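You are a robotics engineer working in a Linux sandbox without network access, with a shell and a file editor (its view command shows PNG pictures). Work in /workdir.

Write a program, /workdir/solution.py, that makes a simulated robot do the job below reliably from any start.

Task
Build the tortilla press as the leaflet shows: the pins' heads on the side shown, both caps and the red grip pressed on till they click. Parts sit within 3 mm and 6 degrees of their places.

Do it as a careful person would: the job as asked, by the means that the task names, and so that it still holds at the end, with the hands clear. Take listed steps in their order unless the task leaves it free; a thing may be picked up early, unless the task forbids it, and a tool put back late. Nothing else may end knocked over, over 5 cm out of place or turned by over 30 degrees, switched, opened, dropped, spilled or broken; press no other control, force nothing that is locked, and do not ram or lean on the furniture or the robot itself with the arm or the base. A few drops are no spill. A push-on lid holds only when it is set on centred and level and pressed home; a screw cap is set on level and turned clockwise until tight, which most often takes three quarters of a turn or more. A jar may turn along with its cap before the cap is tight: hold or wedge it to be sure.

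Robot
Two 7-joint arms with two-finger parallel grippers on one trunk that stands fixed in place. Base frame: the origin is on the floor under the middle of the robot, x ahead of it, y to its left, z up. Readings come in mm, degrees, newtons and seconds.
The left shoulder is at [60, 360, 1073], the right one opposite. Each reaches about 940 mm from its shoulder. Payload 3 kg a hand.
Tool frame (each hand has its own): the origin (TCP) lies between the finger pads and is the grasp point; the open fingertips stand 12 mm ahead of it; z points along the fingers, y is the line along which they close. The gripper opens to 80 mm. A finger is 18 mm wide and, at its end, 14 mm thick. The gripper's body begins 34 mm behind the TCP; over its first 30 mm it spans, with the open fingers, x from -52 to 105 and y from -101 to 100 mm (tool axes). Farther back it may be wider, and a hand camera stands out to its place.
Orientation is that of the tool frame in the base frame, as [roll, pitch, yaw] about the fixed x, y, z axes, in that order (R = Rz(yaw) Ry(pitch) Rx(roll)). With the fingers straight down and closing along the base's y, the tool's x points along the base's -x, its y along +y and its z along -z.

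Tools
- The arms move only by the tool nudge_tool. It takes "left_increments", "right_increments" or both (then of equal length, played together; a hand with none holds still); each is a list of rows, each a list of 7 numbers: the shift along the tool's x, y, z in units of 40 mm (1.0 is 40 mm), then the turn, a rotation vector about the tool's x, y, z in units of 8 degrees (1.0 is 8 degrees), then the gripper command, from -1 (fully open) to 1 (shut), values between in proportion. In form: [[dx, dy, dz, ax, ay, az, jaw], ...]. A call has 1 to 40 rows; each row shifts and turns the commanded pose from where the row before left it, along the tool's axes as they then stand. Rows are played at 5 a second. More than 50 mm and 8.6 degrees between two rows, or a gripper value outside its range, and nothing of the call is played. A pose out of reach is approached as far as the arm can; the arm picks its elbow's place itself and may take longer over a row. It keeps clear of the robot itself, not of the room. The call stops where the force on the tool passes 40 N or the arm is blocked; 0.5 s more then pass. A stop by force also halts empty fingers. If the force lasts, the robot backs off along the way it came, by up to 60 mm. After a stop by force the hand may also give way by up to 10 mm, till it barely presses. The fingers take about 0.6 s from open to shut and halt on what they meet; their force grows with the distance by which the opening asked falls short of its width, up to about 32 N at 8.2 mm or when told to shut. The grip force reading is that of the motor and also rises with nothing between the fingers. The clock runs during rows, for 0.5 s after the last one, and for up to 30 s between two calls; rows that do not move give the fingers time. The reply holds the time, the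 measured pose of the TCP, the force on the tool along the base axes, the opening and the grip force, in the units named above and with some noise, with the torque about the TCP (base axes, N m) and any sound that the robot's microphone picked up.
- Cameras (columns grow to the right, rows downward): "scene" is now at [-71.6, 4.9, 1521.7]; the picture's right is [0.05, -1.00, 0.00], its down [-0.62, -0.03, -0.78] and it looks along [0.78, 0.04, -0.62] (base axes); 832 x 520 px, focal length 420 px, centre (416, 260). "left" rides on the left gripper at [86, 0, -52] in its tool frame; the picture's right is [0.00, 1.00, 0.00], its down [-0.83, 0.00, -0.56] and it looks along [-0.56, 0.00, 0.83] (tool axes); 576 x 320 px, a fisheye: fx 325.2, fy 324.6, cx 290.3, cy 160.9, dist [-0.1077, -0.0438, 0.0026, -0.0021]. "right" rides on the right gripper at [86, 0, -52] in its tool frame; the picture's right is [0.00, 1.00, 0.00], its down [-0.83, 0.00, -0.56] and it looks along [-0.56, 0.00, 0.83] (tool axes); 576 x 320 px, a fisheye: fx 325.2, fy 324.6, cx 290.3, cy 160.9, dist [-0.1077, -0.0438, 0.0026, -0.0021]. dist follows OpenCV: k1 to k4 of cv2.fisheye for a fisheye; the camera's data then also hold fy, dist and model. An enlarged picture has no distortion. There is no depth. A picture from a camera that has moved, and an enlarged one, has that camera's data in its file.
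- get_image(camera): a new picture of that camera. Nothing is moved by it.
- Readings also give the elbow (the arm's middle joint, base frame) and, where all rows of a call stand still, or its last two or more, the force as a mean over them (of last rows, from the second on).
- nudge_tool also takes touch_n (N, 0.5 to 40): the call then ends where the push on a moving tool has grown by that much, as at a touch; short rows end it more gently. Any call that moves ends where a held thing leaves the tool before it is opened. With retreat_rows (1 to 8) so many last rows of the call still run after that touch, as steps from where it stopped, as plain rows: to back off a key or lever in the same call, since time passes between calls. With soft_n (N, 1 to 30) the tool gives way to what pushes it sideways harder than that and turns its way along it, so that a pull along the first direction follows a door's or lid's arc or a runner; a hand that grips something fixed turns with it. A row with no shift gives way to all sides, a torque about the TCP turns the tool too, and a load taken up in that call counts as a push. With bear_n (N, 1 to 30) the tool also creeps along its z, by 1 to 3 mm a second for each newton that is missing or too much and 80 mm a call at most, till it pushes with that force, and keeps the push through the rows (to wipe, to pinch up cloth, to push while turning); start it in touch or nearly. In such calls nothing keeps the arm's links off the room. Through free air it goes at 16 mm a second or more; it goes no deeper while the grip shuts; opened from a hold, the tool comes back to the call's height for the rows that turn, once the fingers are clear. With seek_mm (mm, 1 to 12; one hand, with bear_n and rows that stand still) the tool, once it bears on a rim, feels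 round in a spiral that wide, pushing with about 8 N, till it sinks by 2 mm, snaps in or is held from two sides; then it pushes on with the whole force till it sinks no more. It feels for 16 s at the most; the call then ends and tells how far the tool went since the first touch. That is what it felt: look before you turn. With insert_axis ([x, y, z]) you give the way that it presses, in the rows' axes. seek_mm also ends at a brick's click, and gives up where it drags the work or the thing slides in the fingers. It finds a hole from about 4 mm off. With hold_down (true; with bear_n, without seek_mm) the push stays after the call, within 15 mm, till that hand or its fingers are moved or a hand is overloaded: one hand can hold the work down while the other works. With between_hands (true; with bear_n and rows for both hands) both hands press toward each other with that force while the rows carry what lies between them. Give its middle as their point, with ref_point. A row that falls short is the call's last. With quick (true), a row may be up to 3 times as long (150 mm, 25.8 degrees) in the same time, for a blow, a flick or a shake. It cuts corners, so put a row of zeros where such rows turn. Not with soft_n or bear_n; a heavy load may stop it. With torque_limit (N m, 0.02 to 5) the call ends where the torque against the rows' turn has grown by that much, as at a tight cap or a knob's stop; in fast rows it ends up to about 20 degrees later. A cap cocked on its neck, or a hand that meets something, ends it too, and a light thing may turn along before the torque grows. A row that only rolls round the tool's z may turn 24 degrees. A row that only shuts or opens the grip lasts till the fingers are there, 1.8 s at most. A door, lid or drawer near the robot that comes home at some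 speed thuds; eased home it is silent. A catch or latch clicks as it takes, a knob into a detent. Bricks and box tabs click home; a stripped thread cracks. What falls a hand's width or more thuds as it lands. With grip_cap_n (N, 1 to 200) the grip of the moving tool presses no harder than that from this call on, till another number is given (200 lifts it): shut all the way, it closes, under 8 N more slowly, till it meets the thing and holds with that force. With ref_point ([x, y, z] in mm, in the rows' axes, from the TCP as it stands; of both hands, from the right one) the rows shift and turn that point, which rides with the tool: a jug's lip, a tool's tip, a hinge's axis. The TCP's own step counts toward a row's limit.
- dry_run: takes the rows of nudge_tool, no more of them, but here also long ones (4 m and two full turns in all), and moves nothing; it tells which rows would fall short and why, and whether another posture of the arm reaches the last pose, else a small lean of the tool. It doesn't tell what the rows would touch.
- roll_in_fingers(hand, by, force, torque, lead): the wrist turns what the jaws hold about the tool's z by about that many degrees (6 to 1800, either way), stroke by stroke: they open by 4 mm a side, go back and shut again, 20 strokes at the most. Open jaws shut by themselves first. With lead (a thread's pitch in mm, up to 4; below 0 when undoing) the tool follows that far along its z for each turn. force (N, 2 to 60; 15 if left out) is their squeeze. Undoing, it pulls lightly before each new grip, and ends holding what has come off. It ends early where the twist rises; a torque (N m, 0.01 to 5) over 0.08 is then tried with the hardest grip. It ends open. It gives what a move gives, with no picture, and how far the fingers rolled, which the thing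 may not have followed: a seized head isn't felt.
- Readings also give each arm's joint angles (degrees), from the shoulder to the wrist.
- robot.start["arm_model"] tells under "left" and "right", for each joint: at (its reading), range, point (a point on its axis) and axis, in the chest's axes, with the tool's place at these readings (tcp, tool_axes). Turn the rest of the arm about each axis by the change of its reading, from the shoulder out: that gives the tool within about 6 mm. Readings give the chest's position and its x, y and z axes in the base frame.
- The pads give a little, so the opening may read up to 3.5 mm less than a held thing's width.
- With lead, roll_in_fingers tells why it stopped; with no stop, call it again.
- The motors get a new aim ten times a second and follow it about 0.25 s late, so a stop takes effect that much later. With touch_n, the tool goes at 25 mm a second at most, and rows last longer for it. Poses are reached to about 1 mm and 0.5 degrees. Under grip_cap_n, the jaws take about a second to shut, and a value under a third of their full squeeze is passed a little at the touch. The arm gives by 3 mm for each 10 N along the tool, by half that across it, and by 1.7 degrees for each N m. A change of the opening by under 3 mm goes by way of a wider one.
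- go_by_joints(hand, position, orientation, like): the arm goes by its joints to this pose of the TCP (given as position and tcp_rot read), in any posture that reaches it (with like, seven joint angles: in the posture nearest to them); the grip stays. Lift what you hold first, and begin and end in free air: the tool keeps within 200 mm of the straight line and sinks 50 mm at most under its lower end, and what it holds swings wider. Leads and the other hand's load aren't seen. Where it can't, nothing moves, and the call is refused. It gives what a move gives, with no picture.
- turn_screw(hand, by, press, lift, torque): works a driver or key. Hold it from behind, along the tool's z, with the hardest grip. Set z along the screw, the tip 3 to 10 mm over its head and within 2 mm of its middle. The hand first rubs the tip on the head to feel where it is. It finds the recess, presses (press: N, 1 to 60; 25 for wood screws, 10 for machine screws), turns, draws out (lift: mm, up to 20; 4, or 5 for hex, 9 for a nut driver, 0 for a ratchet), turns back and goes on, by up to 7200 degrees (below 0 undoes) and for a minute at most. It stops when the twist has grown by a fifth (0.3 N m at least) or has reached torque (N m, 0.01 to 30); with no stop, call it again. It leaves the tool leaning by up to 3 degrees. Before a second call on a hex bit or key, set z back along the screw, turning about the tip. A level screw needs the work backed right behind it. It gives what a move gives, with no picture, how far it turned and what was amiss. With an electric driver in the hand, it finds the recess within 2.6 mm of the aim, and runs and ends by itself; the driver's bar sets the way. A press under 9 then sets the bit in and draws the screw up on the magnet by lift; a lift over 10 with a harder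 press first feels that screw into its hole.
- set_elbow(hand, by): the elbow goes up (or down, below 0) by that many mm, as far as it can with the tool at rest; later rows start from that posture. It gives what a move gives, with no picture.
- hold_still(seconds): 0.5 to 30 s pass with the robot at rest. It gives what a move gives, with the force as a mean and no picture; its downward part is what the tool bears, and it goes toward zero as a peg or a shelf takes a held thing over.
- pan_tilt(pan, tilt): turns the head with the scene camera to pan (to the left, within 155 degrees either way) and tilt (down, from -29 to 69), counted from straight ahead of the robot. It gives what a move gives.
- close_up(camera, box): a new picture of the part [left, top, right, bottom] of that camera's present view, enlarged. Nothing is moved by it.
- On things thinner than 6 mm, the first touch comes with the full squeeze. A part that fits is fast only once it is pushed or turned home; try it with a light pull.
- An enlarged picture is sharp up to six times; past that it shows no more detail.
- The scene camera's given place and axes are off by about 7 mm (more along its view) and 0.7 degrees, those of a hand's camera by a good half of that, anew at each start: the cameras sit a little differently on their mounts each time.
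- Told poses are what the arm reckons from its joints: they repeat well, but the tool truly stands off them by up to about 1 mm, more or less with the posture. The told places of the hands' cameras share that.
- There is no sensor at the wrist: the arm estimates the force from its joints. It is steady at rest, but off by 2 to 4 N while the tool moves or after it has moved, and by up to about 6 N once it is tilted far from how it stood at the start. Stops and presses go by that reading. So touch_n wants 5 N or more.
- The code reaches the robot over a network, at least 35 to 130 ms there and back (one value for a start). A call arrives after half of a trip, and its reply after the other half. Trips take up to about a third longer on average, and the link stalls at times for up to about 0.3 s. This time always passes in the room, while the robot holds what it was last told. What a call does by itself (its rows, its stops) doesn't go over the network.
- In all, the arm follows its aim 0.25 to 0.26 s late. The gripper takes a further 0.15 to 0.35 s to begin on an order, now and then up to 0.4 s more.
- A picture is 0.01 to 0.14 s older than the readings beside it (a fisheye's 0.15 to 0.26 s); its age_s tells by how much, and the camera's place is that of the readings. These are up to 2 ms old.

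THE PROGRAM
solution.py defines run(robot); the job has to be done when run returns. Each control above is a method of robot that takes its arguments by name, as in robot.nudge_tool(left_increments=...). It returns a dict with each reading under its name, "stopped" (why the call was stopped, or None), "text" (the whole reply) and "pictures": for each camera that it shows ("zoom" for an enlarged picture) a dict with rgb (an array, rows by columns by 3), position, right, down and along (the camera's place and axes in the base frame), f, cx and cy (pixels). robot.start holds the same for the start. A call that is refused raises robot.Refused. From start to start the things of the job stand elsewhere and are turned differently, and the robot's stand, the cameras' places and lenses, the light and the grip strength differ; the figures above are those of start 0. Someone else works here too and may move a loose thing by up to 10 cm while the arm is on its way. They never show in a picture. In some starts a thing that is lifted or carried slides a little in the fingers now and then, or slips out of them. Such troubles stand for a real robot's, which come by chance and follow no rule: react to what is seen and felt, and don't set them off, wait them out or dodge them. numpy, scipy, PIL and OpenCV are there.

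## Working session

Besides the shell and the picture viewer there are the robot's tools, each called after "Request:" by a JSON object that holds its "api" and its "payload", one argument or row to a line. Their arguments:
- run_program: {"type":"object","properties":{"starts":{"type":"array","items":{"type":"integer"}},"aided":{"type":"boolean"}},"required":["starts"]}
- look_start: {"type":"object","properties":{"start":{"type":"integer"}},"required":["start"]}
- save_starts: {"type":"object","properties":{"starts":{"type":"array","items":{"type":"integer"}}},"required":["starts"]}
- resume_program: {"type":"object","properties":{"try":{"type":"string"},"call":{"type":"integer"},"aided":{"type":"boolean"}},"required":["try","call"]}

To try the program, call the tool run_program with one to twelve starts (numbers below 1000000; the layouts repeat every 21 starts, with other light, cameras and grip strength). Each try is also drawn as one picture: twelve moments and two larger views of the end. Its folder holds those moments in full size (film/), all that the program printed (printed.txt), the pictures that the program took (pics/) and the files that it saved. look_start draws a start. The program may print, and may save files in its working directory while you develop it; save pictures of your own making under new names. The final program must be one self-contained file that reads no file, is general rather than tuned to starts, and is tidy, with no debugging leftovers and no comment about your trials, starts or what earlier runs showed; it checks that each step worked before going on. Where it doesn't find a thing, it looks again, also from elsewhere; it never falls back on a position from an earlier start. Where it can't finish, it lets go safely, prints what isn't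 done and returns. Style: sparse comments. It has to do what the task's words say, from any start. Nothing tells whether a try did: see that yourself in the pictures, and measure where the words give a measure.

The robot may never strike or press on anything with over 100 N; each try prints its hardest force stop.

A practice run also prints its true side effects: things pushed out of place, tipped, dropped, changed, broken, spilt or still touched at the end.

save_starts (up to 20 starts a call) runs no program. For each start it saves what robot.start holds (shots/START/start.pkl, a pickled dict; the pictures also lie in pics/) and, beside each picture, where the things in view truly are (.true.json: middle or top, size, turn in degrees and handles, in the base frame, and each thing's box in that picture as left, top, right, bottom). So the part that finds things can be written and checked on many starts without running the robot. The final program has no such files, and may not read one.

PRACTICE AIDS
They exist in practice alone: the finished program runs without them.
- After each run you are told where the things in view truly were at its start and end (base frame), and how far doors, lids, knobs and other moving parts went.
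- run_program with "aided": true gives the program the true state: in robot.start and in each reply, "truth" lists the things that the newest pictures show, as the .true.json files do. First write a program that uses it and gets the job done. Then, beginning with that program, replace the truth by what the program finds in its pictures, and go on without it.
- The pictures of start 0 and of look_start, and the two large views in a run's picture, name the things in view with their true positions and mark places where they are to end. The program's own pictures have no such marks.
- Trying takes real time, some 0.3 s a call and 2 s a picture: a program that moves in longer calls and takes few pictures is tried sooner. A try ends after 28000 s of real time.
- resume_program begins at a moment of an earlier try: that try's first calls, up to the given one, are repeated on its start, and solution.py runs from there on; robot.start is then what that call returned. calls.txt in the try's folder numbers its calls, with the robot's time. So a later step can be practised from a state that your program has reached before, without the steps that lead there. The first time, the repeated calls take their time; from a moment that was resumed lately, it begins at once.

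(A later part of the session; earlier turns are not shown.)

```bash
cd /workdir; cat meas.py; cat solution.py
```

```text
"""Offline: measure part dimensions from logged views (bundle with hand-eye offsets)."""
import numpy as np, cv2, pickle, sys
from scipy.spatial.transform import Rotation as Rot
def rot(v): return Rot.from_rotvec(v).as_matrix()
def frame(p=(0,0,0),R=np.eye(3)):
    T=np.eye(4); T[:3,:3]=R; T[:3,3]=p; return T
def twist(v): return frame(v[:3],rot(np.radians(v[3:])))
def apply(T,P): return P@T[:3,:3].T+T[:3,3]
def arc(cu,cv,r,a0,a1,n):
    a=np.radians(np.linspace(a0,a1,n)); return np.c_[cu+r*np.cos(a),cv+r*np.sin(a)]
def ngon(n,flat,cu=0,cv=0,ph=None):
    ph=180/n if ph is None else ph
    return arc(cu,cv,flat/2/np.cos(np.pi/n),ph,ph+360,n+1)[:-1]
def disc(d,cu=0,cv=0): return arc(cu,cv,d/2,0,360,33)[:-1]
def rect(u0,u1,v0,v1): return np.array([[u0,v0],[u1,v0],[u1,v1],[u0,v1]],float)
def rrect(u0,u1,v0,v1,r,n=4): return np.vstack([arc(u1-r,v0+r,r,-90,0,n),arc(u1-r,v1-r,r,0,90,n),arc(u0+r,v1-r,r,90,180,n),arc(u0+r,v0+r,r,180,270,n)])
def lift(uv,w,axis):
    o={'x':[2,0,1],'y':[0,2,1],'z':[0,1,2]}[axis]
    return np.c_[uv,np.full(len(uv),w)][:,o]
def prism(prof,w0,w1,axis,c0=0,c1=None):
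    c1=c0 if c1 is None else c1
    mid=(prof.min(0)+prof.max(0))/2; half=(prof.max(0)-prof.min(0))/2
    ins=lambda c: mid+(prof-mid)*(1-c/half)
    rings=([lift(ins(c0),w0,axis)] if c0 else [])+[lift(prof,w0+c0,axis),lift(prof,w1-c1,axis)]+([lift(ins(c1),w1,axis)] if c1 else [])
    V=np.array(rings); W=np.roll(V,-1,1); ctr=V.mean((0,1))
    N=np.cross(W[:-1]-V[:-1],V[1:]-V[:-1]); N/=np.linalg.norm(N,axis=-1,keepdims=True)
    N*=np.sign(((V[:-1]-ctr)*N).sum(-1))[...,None]
    e=lift(np.zeros((len(prof),2)),1,axis)[None]
    F=np.concatenate([-e,N,e])
    A=np.concatenate([V,V[:-1]]).reshape(-1,3); B=np.concatenate([W,V[1:]]).reshape(-1,3)
    N1=np.concatenate([F[:-1],N]).reshape(-1,3); N2=np.concatenate([F[1:],np.roll(N,1,1)]).reshape(-1,3)
    pn=np.vstack([N.reshape(-1,3),-e[0,0],e[0,0]]); pd=np.r_[(N*V[:-1]).sum(-1).ravel(),-w0,w1]
    return dict(A=A,B=B,N1=N1,N2=N2,crease=(N1*N2).sum(1)<0.87,pn=pn,pd=pd)
def ring(prof,w,axis,sgn):
    A=lift(prof,w,axis); n=lift(np.zeros((len(prof),2)),sgn,axis)
    return dict(A=A,B=np.roll(A,-1,0),N1=n,N2=n,crease=np.ones(len(A),bool))
def hole(d,c,cu,cv,w,axis,sgn): return [ring(disc(d+2*c,cu,cv),w,axis,sgn),ring(disc(d,cu,cv),w-sgn*c,axis,sgn)|{'deep':c}]
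def lug(x0,x1,z0,z1,r): return np.vstack([[[x0,z0],[x1,z0]],arc(x1-r,z1-r,r,0,90,7),arc(x0+r,z1-r,r,90,180,7)])
def m_base(p):
    s=[prism(rrect(-126,126,-85,85,p['rc']),0,p['h'],'z',p['c'])]
    for g in (1,-1):
        for k in 'lt':
            y0,y1=sorted([g*p[k+'g'],g*p[k+'o']])
            s.append(prism(lug(p[k+'x0'],p[k+'x1'],p['h']-3,p[k+'z'],p[k+'r']),y0,y1,'y',p['lc']))
            s+=hole(p['d'],p['hc'],p[k+'hx'],p[k+'hz'],y0,'y',-1)+hole(p['d'],p['hc'],p[k+'hx'],p[k+'hz'],y1,'y',1)
    s.append(prism(rect(p['wx0'],p['wx1'],p['h']-3,p['wz']),-p['tg'],p['tg'],'y'))
    return s
def m_plate(p):
    s=[prism(rrect(p['x0'],104,-85,85,p['rc']),0,p['h'],'z',p['c'])]
    r=(p['az']-p['h'])/2
    s.append(prism(np.vstack([[[p['ax'],p['h']],[p['ax'],p['az']]],arc(p['nose']+r,p['h']+r,r,90,270,13)]),-p['aw'],p['aw'],'y',p['ac']))
    s+=hole(p['d'],p['hc'],p['hx'],p['hz'],-p['aw'],'y',-1)+hole(p['d'],p['hc'],p['hx'],p['hz'],p['aw'],'y',1)
    s.append(prism(disc(p['bd'],p['bx']),p['az']-1,p['bz'],'z',0,p['bc']))
    for g in (1,-1): s.append(prism(disc(p['dd'],p['dx'],g*p['dy']),p['h']-1,p['dz'],'z',0,p['dc']))
    return s
def m_block(p):
    s=[prism(rect(-p['x'],p['x'],-p['y'],p['y']),0,p['h'],'z',p['c'])]
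    for g in (1,-1): s+=hole(p['d'],p['hc'],0,g*p['dy'],p['h'],'z',1)
    return s
def m_lever(p):
    r=p['h']/2
    s=[prism(np.vstack([[[p['x0'],2*r],[p['x0'],0]],arc(127-r,r,r,-90,90,13)]),-p['w'],p['w'],'y',p['c'])]
    s+=hole(p['d'],p['hc'],p['hx'],r,-p['w'],'y',-1)+hole(p['d'],p['hc'],p['hx'],r,p['w'],'y',1)
    s.append(prism(disc(p['sd'],0,p['sz']),p['tip'],p['x0']+1,'x',p['sc'],0))
    return s
def m_grip(p):
    o=ngon(8,p['f'],0,p['f']/2)
    return [prism(o,-p['l'],p['l'],'x',p['c'])]+hole(p['d'],p['hc'],0,p['f']/2,p['l'],'x',1)
def m_cap(p):
    o=ngon(6,p['f'],0,p['f']/2,0)
    return [prism(o,-p['l'],p['l'],'x',p['c'])]+hole(p['d'],p['hc'],0,p['f']/2,p['l'],'x',1)
def m_pin(p):
    return [prism(ngon(6,p['f'],0,p['z'],0),-48.5,p['hx'],'x',p['c']),prism(disc(p['d'],0,p['z']),p['hx']-1,p['tip'],'x',0,p['tc'])]
class Model:
    def __init__(s,fn,p,step):
        s.fn=fn; s.p=dict(p); E=s.edges(p); n=np.maximum(1,np.round(np.linalg.norm(E['B']-E['A'],axis=1)/step)).astype(int)
        s.i=np.repeat(np.arange(len(n)),n); s.t=np.concatenate([(np.arange(k)+.5)/k for k in n])[:,None]
    def edges(s,p):
        S=s.fn(p); E={k:np.concatenate([q[k] for q in S]) for k in ('A','B','N1','N2','crease')}
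        E['deep']=np.concatenate([np.full(len(q['A']),q.get('deep',0.)) for q in S]); E['solids']=[q for q in S if 'pn' in q]; return E
    def pts(s,p):
        E=s.edges(p); return E['A'][s.i]+(E['B']-E['A'])[s.i]*s.t
    def visible(s,c):
        E=s.edges(s.p); P=s.pts(s.p); v=c-P; v/=np.linalg.norm(v,axis=1,keepdims=True)
        a=(E['N1'][s.i]*v).sum(1); b=(E['N2'][s.i]*v).sum(1)
        sil=(a>0)!=(b>0); ok=sil|(E['crease'][s.i]&(a>.12)&(b>.12))
        deep=E['deep'][s.i]; ok&=(deep==0)|(a>0.72)
        O=P+v*(deep/np.maximum(a,.1))[:,None]
        idx=np.where(ok)[0]; idx=idx[~blocked(O[idx],v[idx],E['solids'])]
        idx=idx[P[idx,2]>1.5]
        return idx,(E['B']-E['A'])[s.i][idx],sil[idx]
def blocked(O,v,solids):
    hit=np.zeros(len(O),bool)
    for q in solids:
        den=v@q['pn'].T; num=q['pd']-.15-O@q['pn'].T; t=num/np.where(np.abs(den)<1e-9,1e-9,den)
        hit|=np.maximum(np.where(den<0,t,0).max(1),0)<np.where(den>=0,t,1e9).min(1)
    return hit
class Shot:
    def __init__(s,z,cam):
        s.rgb=z['rgb']; s.cam=cam; s.f=z['f']; s.c=np.array([z['cx'],z['cy']])-.5
        s.T=frame(z['position'],Rot.from_matrix(np.c_[z['right'],z['down'],z['along']]).as_matrix())
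        s.img=cv2.GaussianBlur(np.log(s.rgb.astype(np.float32)+25),(0,0),0.9)
    def proj(s,C,P):
        X=(P-C[:3,3])@C[:3,:3]; return s.c+s.f*X[:,:2]/X[:,2:]
    def peaks(s,u,n,r,K=5):
        k=np.arange(-r-2,r+3); t=n[:,::-1]*[1,-1]; pr=0
        for o in (-2,-1,0,1,2):
            g=(u[:,None]+k[None,:,None]*n[:,None]+o*t[:,None]).astype(np.float32)
            pr=pr+cv2.remap(s.img,g[...,0],g[...,1],cv2.INTER_LINEAR,borderMode=cv2.BORDER_REPLICATE)/5
        G=np.linalg.norm(pr[:,2:]-pr[:,:-2],axis=-1); a,b,c=G[:,:-2],G[:,1:-1],G[:,2:]
        S=np.where((b>a)&(b>=c),b,0); off=k[2:-2]+.5*(a-c)/np.minimum(a-2*b+c,-1e-6)
        o=np.argsort(-S,1)[:,:K]; return np.take_along_axis(off,o,1),np.take_along_axis(S,o,1)
def solve(objs,shots,cal,use,free,reach,sig_view=0.4,iters=3):
    """objs: name -> dict(model,T); use: list of (shot index, name); free: name -> dims"""
    for rmm in reach:
        obs=[]
        for si,name in use:
            sh=shots[si]; o=objs[name]; C=sh.T@cal[sh.cam]@sh.dT; Cl=np.linalg.inv(o['T'])@C
            idx,tan,sil=o['m'].visible(Cl[:3,3]); P=o['m'].pts(o['m'].p)[idx]
            u=sh.proj(Cl,P); t=sh.proj(Cl,P+tan*1e-3)-u; t/=np.linalg.norm(t,axis=1,keepdims=True); n=t[:,::-1]*[1,-1]
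            k=(u>4).all(1)&(u<np.array(sh.rgb.shape[1::-1])-5).all(1); idx,u,n,sil,P=idx[k],u[k],n[k],sil[k],P[k]
            px=sh.f/np.median(np.linalg.norm(P-Cl[:3,3],axis=1)); r=int(max(3,rmm*px*2))
            off,S=sh.peaks(u,n,r); obs.append((si,name,idx,u,n,off,S,sil,px))
        var=[]
        for name in {n for _,n in use}:
            var+=[('T',name,k,30.) for k in (0,1,5)]+[('p',name,k,5.) for k in free.get(name,[])]
        for c in {shots[i].cam for i,_ in use}: var+=[('c',c,k,(4,.4)[k//3]) for k in range(6)]
        for i in {i for i,_ in use}: var+=[('v',i,k,(sig_view,sig_view/10)[k//3]) for k in range(6)]
        def resid(ob,d=None):
            si,name,idx,u,n=ob[:5]; sh=shots[si]; o=objs[name]; T=o['T']; K=cal[sh.cam]; D=sh.dT; P=o['P']
            if d:
                e=np.zeros(6)
                if d[0]!='p': e[d[2]]=.01
                if d[0]=='T': T=T@twist(e)
                if d[0]=='c': K=K@twist(e)
                if d[0]=='v': D=D@twist(e)
                if d[0]=='p': P=o['dP'][d[2]]
            return ((sh.proj(np.linalg.inv(T)@sh.T@K@D,P[idx])-u)*n).sum(1)
        for it in range(iters):
            for name in {n for _,n in use}:
                o=objs[name]; m=o['m']; o['P']=m.pts(m.p); o['dP']={k:m.pts(m.p|{k:m.p[k]+.01}) for k in free.get(name,[])}
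            H=np.zeros((len(var),)*2); g=np.zeros(len(var)); stat=[]
            for ob in obs:
                si,name,idx,u,n,off,S,sil,px=ob; r0=resid(ob); sg=max(.8,rmm*px*(1-.2*it))
                J=np.zeros((len(idx),len(var)))
                for j,d in enumerate(var):
                    if (d[0] in 'Tp' and d[1]==name) or (d[0]=='c' and d[1]==shots[si].cam) or (d[0]=='v' and d[1]==si): J[:,j]=(resid(ob,d)-r0)/.01
                e=off-r0[:,None]; sc=np.clip(S/.25,0,1)*(S>.03)*np.exp(-.5*(e/sg)**2); b=sc.argmax(1); ar=np.arange(len(b))
                w=sc[ar,b]/sg**2*np.where(sil,1,.5)*.3; H+=J.T@(J*w[:,None]); g+=J.T@(w*e[ar,b]); stat.append(np.mean((np.abs(e[ar,b])<1)&(sc[ar,b]>0)))
            for j,d in enumerate(var):
                H[j,j]+=1/d[3]**2
                if d[0] in 'cv':
                    M=cal[d[1]] if d[0]=='c' else shots[d[1]].dT
                    g[j]-=np.r_[M[:3,3],Rot.from_matrix(M[:3,:3]).as_rotvec(degrees=True)][d[2]]/d[3]**2
            x=np.linalg.solve(H,g)
            for v,d in zip(x,var):
                e=np.zeros(6)
                if d[0]!='p': e[d[2]]=v
                if d[0]=='T': objs[d[1]]['T']=objs[d[1]]['T']@twist(e)
                if d[0]=='c': cal[d[1]]=cal[d[1]]@twist(e)
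                if d[0]=='v': shots[d[1]].dT=shots[d[1]].dT@twist(e)
                if d[0]=='p': objs[d[1]]['m'].p[d[2]]+=v
    return stat
def draw(sh,cal,objs,names,k=1):
    im=cv2.resize(sh.rgb,None,fx=k,fy=k,interpolation=cv2.INTER_CUBIC)
    for name in names:
        o=objs[name]; Cl=np.linalg.inv(o['T'])@sh.T@cal[sh.cam]@sh.dT
        idx,_,sil=o['m'].visible(Cl[:3,3]); u=(sh.proj(Cl,o['m'].pts(o['m'].p)[idx])+.5)*k-.5
        for q,s in zip(u,sil):
            if abs(q).max()<5000: cv2.circle(im,tuple(np.round(q*8).astype(int)),8,(0,255,0) if s else (0,160,255),-1,cv2.LINE_AA,3)
    return im
def sheet(ims,name,cols=3):
    ims=list(ims)
    while len(ims)%cols: ims.append(ims[0]*0)
    cv2.imwrite(name,np.vstack([np.hstack(ims[k:k+cols]) for k in range(0,len(ims),cols)])[...,::-1])
def v6(M): return np.round(np.r_[M[:3,3],Rot.from_matrix(M[:3,:3]).as_rotvec(degrees=True)],2)
def flat(x,y,a,z=915): return twist(np.array([x,y,z,0,0,a],float))
import numpy as np, cv2, pickle
from scipy.spatial.transform import Rotation as Rot
def rpy(a): return Rot.from_euler('xyz',a,degrees=True).as_matrix()
def rows_to(p0,R0,p1,R1,jaw,step=45,astep=8):
    rv=Rot.from_matrix(R0.T@R1).as_rotvec(degrees=True)
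    n=int(max(1,np.ceil(np.linalg.norm(p1-p0)/step),np.ceil(np.linalg.norm(rv)/astep)))
    rows=[];R=R0
    for i in range(n):
        d=R.T@(p1-p0)/n
        rows.append([*(d/40),*(rv/n/8),jaw]); R=R@Rot.from_rotvec(rv/n,degrees=True).as_matrix()
    return [[float(x) for x in r] for r in rows]
def pose(r,h): return np.array(r[h+'_position']),rpy(r[h+'_tcp_rot'])
def proj(c,P):
    d=np.asarray(P,float)-c['position']; x=d@c['right'];y=d@c['down'];z=d@c['along']
    if 'dist' in c:
        r=np.hypot(x,y); th=np.arctan2(r,z); k=c['dist']
        s=th*(1+k[0]*th**2+k[1]*th**4+k[2]*th**6+k[3]*th**8)/np.maximum(r,1e-9)
        return np.stack([c['cx']+c['f']*x*s,c['cy']+c['fy']*y*s],-1)
    return np.stack([c['cx']+c['f']*x/z,c['cy']+c['f']*y/z],-1)
CP=np.array([86,0,-52.]); CA=np.array([-0.5622,0,0.827]); CD=np.array([-0.827,0,-0.5622]); CR=np.array([0,1.,0])
def tool(phi,pitch):
    "phi: azimuth of tool x; pitch>0: fingers lean toward tool x side"
    return Rot.from_euler('z',phi,degrees=True).as_matrix()@Rot.from_euler('y',-pitch,degrees=True).as_matrix()@np.diag([1,-1,-1.])
def view(T,phi,pitch,dist):
    R=tool(phi,pitch)
    return np.asarray(T,float)-R@(CP+CA*dist),R
class D:
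    def __init__(s,robot): s.robot=robot; s.r=robot.start; s.jaw={'left':-1,'right':-1}; s.log=[]
    def go(s,h,p,R,**kw):
        p0,R0=pose(s.r,h); rows=rows_to(p0,R0,np.asarray(p,float),R,s.jaw[h])
        s.r=s.robot.nudge_tool(**{h+'_increments':rows},**kw)
        q,Q=pose(s.r,h)
        print(h,'err',np.round(q-p,1),np.round(Rot.from_matrix(R.T@Q).as_rotvec(degrees=True),1),s.r['stopped'],s.r[h+'_joint angles'])
    def shot(s,h,T,rad,tag,full=False):
        s.robot.hold_still(seconds=0.5)
        if full or True:
            r=s.robot.get_image(camera=h); c=r['pictures'][h]
        q=proj(c,T); d=np.linalg.norm(np.asarray(T)-c['position']); w=rad/d*325
        H,W=c['rgb'].shape[:2]
        b=[int(max(0,q[0]-w*1.8)),int(max(0,q[1]-w)),int(min(W,q[0]+w*1.8)),int(min(H,q[1]+w))]
        r=s.robot.close_up(camera=h,box=b); z=r['pictures']['zoom']
        print(tag,b,r['text'][:10],round(z['f']))
        s.log.append(dict(tag=tag,hand=h,pose=pose(s.r,h),zoom=z,full=c))
    def save(s,n='log.pkl'): pickle.dump(s.log,open(n,'wb'))
def run(robot):
    d=D(robot)
    T={}
    for t in robot.start['truth']: T.setdefault(t['name'].split()[-1],[]).append(t)
    B=np.array(T['base'][0]['centre']); yaw=T['base'][0]['yaw']
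    def zoom(cam,box,tag,h=None):
        z=robot.close_up(camera=cam,box=[int(b) for b in box])['pictures']['zoom']
        d.log.append(dict(tag=tag,hand=cam,zoom=z,pose=pose(d.r,h or (cam if cam!='scene' else 'left')),w=d.r[(cam if cam!='scene' else 'left')+'_gripper_width']))
    # hand outline seen by the other hand
    d.go('left',[600,230,1130],tool(270,0)); d.go('right',*view([600,200,1170],180,-55,330))
    robot.hold_still(seconds=.5); zoom('right',[170,60,410,260],'hand','left')
    d.go('right',[500,-300,1200],tool(180,0))
    for h,P in (('left',[600,560,1100]),('right',[560,-330,1100])):
        d.go(h,P,tool(180,0))
        for j in (-1,-0.3,0.4):
            d.jaw[h]=j; d.r=robot.nudge_tool(**{h+'_increments':[[0,0,0,0,0,0,j]]*6}); w=d.r[h+'_gripper_width']/2+7
            for g in (-1,1):
                u=290+g*w*3.1; zoom(h,[u-55,230,u+55,320],'finger')
        d.jaw[h]=-1
    def v(h,X,phi,pitch,dist,rad,tag):
        p,R=view(X,phi,pitch,dist); p0,R0=pose(d.r,h)
        if p[2]<1090 or p0[2]<1090:
            d.go(h,[p0[0],p0[1],max(p0[2],1090)],R0); d.go(h,[p[0],p[1],max(p[2],1090)],R)
        d.go(h,p,R); d.shot(h,X,rad,tag)
    K=np.array(T['block'][0]['centre']); PL=np.array(T['plate'][0]['centre'])
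    for a in ((180,15,190),(110,-15,190),(230,-15,190)): v('left',K,*a,26,'block')
    for a in ((180,10,330),(90,-10,300)): v('left',PL,*a,75,'plate')
    d.go('left',[400,600,1250],tool(180,0))
    G=np.array(T['grip'][0]['centre'])
    for a in ((270,0,200),(180,-20,200),(340,-15,200)): v('right',G,*a,30,'grip')
    P=np.array(T['pin'][0]['centre'])*.5+np.array(T['pin'][1]['centre'])*.5
    for a in ((180,0,200),(180,-28,230),(260,-25,230)): v('right',P,*a,42,'rest')
    d.go('right',[400,-300,1250],tool(180,0))
    robot.hold_still(seconds=.5); zoom('right',[0,0,300,320],'room')
    c=robot.get_image(camera='scene')['pictures']['scene']; d.log.append(dict(tag='scene',hand='scene',zoom=c))
    q=proj(c,[850,B[1]+335,1030]); zoom('scene',[q[0]-130,q[1]-85,q[0]+130,q[1]+85],'leaflet')
    # drag the base by its near pair
    u=np.array([np.cos(np.radians(yaw)),np.sin(np.radians(yaw)),0]); g=B-109*u; g[2]=915+66
    R=tool(180+yaw,0)
    d.go('right',g+[0,0,90],R); d.go('right',g,R)
    d.jaw['right']=1; d.r=robot.nudge_tool(right_increments=[[0,0,0,0,0,0,1]]*5); print(d.r['text'])
    for i in range(4):
        d.r=robot.nudge_tool(right_increments=[[.1,0,0,0,0,0,1]]*7); print(d.r['right_position'],d.r['right_contact_force'],d.r['right_moment'],d.r['stopped'])
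    d.jaw['right']=-1; d.r=robot.nudge_tool(right_increments=[[0,0,0,0,0,0,-1]]*5)
    p,R=pose(d.r,'right'); d.go('right',p+[0,0,100],R)
    d.save()
```

View /workdir/start0/pics/000_scene.png

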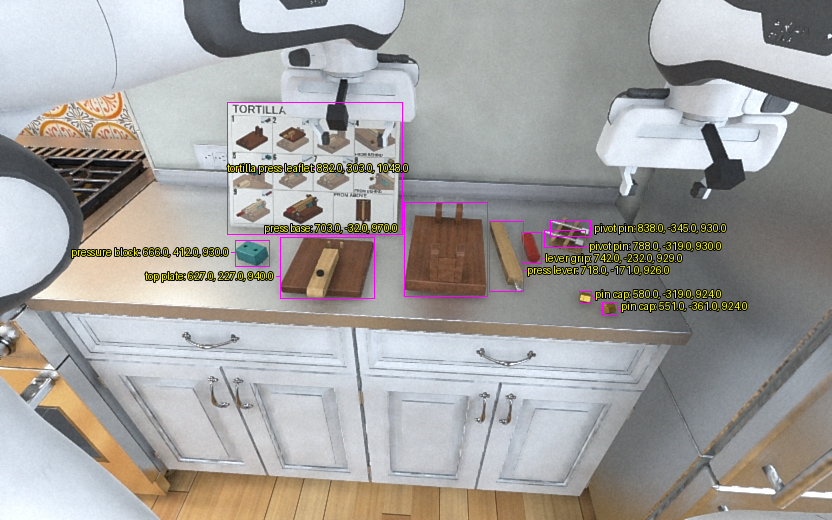

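```bash
cd /workdir; ls pics runs/008_start1 runs/008_start1/pics | head -100; cat shots/0/pics/*scene*.true.json | head -80; python3 -c "
import pickle,cv2
L=pickle.load(open('runs/008_start1/log.pkl','rb'))
cv2.imwrite('pics/a.png',cv2.resize(L[26]['zoom']['rgb'][...,::-1],None,fx=1.8,fy=1.8,interpolation=cv2.INTER_CUBIC))
d=pickle.load(open('shots/0/start.pkl','rb'))
print(d.keys()); print(d['text']); print(d['arm_model'])
"; cat runs/008_start1/calls.txt | tail -30
```

```text
pics:
a.png
b.png
c.png
mont0.png
mont1.png

runs/008_start1:
calls.txt
film
film.png
log.pkl
pics
printed.txt
solution.py

runs/008_start1/pics:
000_left.json
000_left.png
000_right.json
000_right.png
000_scene.json
000_scene.png
005_zoom.json
005_zoom.png
010_zoom.json
010_zoom.png
011_zoom.json
011_zoom.png
013_zoom.json
013_zoom.png
014_zoom.json
014_zoom.png
017_zoom.json
017_zoom.png
018_zoom.json
018_zoom.png
021_zoom.json
021_zoom.png
022_zoom.json
022_zoom.png
025_zoom.json
025_zoom.png
026_zoom.json
026_zoom.png
028_zoom.json
028_zoom.png
029_zoom.json
029_zoom.png
035_left.json
035_left.png
036_zoom.json
036_zoom.png
042_left.json
042_left.png
043_zoom.json
043_zoom.png
049_left.json
049_left.png
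050_zoom.json
050_zoom.png
056_left.json
056_left.png
057_zoom.json
057_zoom.png
061_left.json
061_left.png
062_zoom.json
062_zoom.png
070_right.json
070_right.png
071_zoom.json
071_zoom.png
077_right.json
077_right.png
078_zoom.json
078_zoom.png
084_right.json
084_right.png
085_zoom.json
085_zoom.png
091_right.json
091_right.png
092_zoom.json
092_zoom.png
098_right.json
098_right.png
099_zoom.json
099_zoom.png
105_right.json
105_right.png
106_zoom.json
106_zoom.png
110_zoom.json
110_zoom.png
111_scene.json
111_scene.png
112_zoom.json
112_zoom.png
{"time_s": 0.0, "things": [{"name": "press base", "centre": [703.0, -32.0, 970.0], "size": [252.0, 170.0, 110.0], "yaw": 178.0, "tilt": 0, "foot_top_z": [915.0, 1025.0], "box": [404, 202, 487, 296]}, {"name": "top plate", "centre": [627.0, 227.0, 940.0], "size": [208.0, 170.0, 50.0], "yaw": -2.0, "tilt": 0, "foot_top_z": [915.0, 965.0], "box": [280, 237, 374, 298]}, {"name": "pressure block", "centre": [666.0, 412.0, 930.0], "size": [40.0, 56.0, 30.0], "yaw": 157.0, "tilt": 0, "foot_top_z": [915.0, 945.0], "box": [235, 240, 269, 266]}, {"name": "press lever", "centre": [718.0, -171.0, 926.0], "size": [22.0, 32.0, 254.0], "yaw": -174.0, "tilt": 90, "foot_top_z": [915.0, 937.0], "box": [489, 221, 523, 291]}, {"name": "pivot pin", "centre": [788.0, -319.0, 930.0], "size": [19.0, 22.0, 97.0], "yaw": 62.0, "tilt": 90, "foot_top_z": [920.0, 939.0], "box": [544, 230, 585, 247]}, {"name": "pivot pin", "centre": [838.0, -345.0, 930.0], "size": [19.0, 22.0, 97.0], "yaw": 62.0, "tilt": 90, "foot_top_z": [920.0, 939.0], "box": [550, 220, 590, 236]}, {"name": "lever grip", "centre": [742.0, -232.0, 929.0], "size": [28.0, 28.0, 85.0], "yaw": -178.0, "tilt": 90, "foot_top_z": [915.0, 943.0], "box": [521, 232, 541, 263]}, {"name": "pin cap", "centre":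 [580.0, -319.0, 924.0], "size": [19.0, 22.0, 20.0], "yaw": -16.0, "tilt": 90, "foot_top_z": [915.0, 934.0], "box": [579, 291, 591, 303]}, {"name": "pin cap", "centre": [551.0, -361.0, 924.0], "size": [19.0, 22.0, 20.0], "yaw": 18.0, "tilt": 90, "foot_top_z": [915.0, 934.0], "box": [602, 302, 617, 314]}, {"name": "tortilla press leaflet", "centre": [882.0, 303.0, 1048.0], "size": [420.0, 193.0, 265.0], "yaw": -90.0, "tilt": 0, "foot_top_z": [915.0, 1180.0], "box": [227, 102, 402, 234]}]}dict_keys(['stopped', 'text', 't', 'left_position', 'left_tcp_rot', 'left_contact_force', 'left_moment', 'left_gripper_width', 'left_grip_force', 'left_joint angles', 'left_elbow', 'right_position', 'right_tcp_rot', 'right_contact_force', 'right_moment', 'right_gripper_width', 'right_grip_force', 'right_joint angles', 'right_elbow', 'chest position', 'chest axes', 'head pan, tilt', 'pictures', 'arm_model'])
t: 0.0
left_position: [571.7, 138.1, 1253.3]
left_tcp_rot: [179.9, 0.0, -180.0]
left_contact_force: [0.0, 0.0, 0.0]
left_moment: [0.0, 0.0, 0.0]
left_gripper_width: 80.0
left_grip_force: 0.1
left_joint angles: [18.7, 0.2, 4.8, 91.4, -0.1, 88.4, 23.5]
left_elbow: [137.1, 327.0, 1389.0]
right_position: [447.4, -304.8, 1252.7]
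right_tcp_rot: [-180.0, 0.0, 180.0]
right_contact_force: [0.0, 0.0, 0.0]
right_moment: [0.0, 0.0, 0.0]
right_gripper_width: 80.0
right_grip_force: 0.0
right_joint angles: [1.4, -29.4, 4.9, 121.0, 2.4, 88.4, 5.7]
right_elbow: [-24.0, -355.0, 1389.1]
chest position: [-0.1, 0.1, 1073.0]
chest axes: [[1.0, 0.0, 0.0], [0.0, 1.0, 0.0], [0.0, 0.0, 1.0]]
head pan, tilt: [3.1, 38.4]
{'left': {'at': [18.7, 0.21, 4.77, 91.41, -0.06, 88.41, 23.51], 'range': [[-164.0, 164.0], [-99.0, 99.0], [-164.0, 164.0], [6.0, 174.0], [-164.0, 164.0], [-33.0, 179.0], [-209.0, 119.0]], 'point': [[60.0, 360.0, 0.0], [60.0, 360.0, 0.0], [61.1, 359.6, 316.0], [136.8, 326.8, 315.7], [491.0, 173.0, 387.3], [491.0, 173.0, 387.3], [571.7, 138.0, 280.2]], 'axis': [[0.0, 0.0, -1.0], [0.3206, 0.9472, 0.0], [-0.0035, 0.0012, -1.0], [0.3983, 0.9172, -0.0003], [-0.9169, 0.3982, 0.0283], [0.3984, 0.9172, 0.0007], [0.0003, -0.0009, 1.0]], 'slides': [False, False, False, False, False, False, False], 'tcp': [571.7, 138.1, 180.2], 'tool_axes': [[-1.0, -0.0005, 0.0003], [-0.0005, 1.0, 0.0009], [-0.0003, 0.0009, -1.0]]}, 'right': {'at': [1.44, -29.43, 4.92, 120.97, 2.45, 88.4, 5.71], 'range': [[-164.0, 164.0], [-99.0, 99.0], [-164.0, 164.0], [6.0, 174.0], [-164.0, 164.0], [-33.0, 179.0], [-209.0, 119.0]], 'point': [[60.0, -360.0, 0.0], [60.0, -360.0, 0.0], [-95.2, -363.9, 275.2], [-23.8, -355.0, 315.6], [360.1, -313.5, 387.1], [360.1, -313.5, 387.1], [447.7, -304.8, 280.0]], 'axis': [[0.0, 0.0, 1.0], [-0.0251, 0.9997, 0.0], [-0.4912, -0.0124, 0.871], [-0.0997, 0.9941, -0.0421], [0.9947, 0.0986, -0.0285], [-0.0986, 0.9951, 0.0006], [-0.0005, 0.0005, -1.0]], 'slides': [False, False, False, False, False, False, False], 'tcp': [447.6, -304.7, 180.0], 'tool_axes': [[-1.0, 0.0008, 0.0005], [0.0008, 1.0, 0.0005], [-0.0005, 0.0005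, -1.0]]}}
75 91.2 s nudge_tool
76 92.3 s hold_still
77 92.4 s get_image
78 92.5 s close_up
79 93.6 s nudge_tool
80 95.2 s nudge_tool
81 96.2 s nudge_tool
82 97.3 s hold_still
83 97.4 s get_image
84 97.5 s close_up
85 98.5 s nudge_tool
86 102.1 s nudge_tool
87 103.3 s nudge_tool
88 104.4 s hold_still
89 104.5 s get_image
90 104.7 s close_up
91 108.6 s nudge_tool
92 109.7 s hold_still
93 109.8 s close_up
94 109.9 s get_image
95 110.0 s close_up
96 113.2 s nudge_tool
97 115.0 s nudge_tool
98 117.0 s nudge_tool
99 119.0 s nudge_tool
100 121.0 s nudge_tool
101 123.1 s nudge_tool
102 125.1 s nudge_tool
103 127.3 s nudge_tool
104 128.5 s nudge_tool
```

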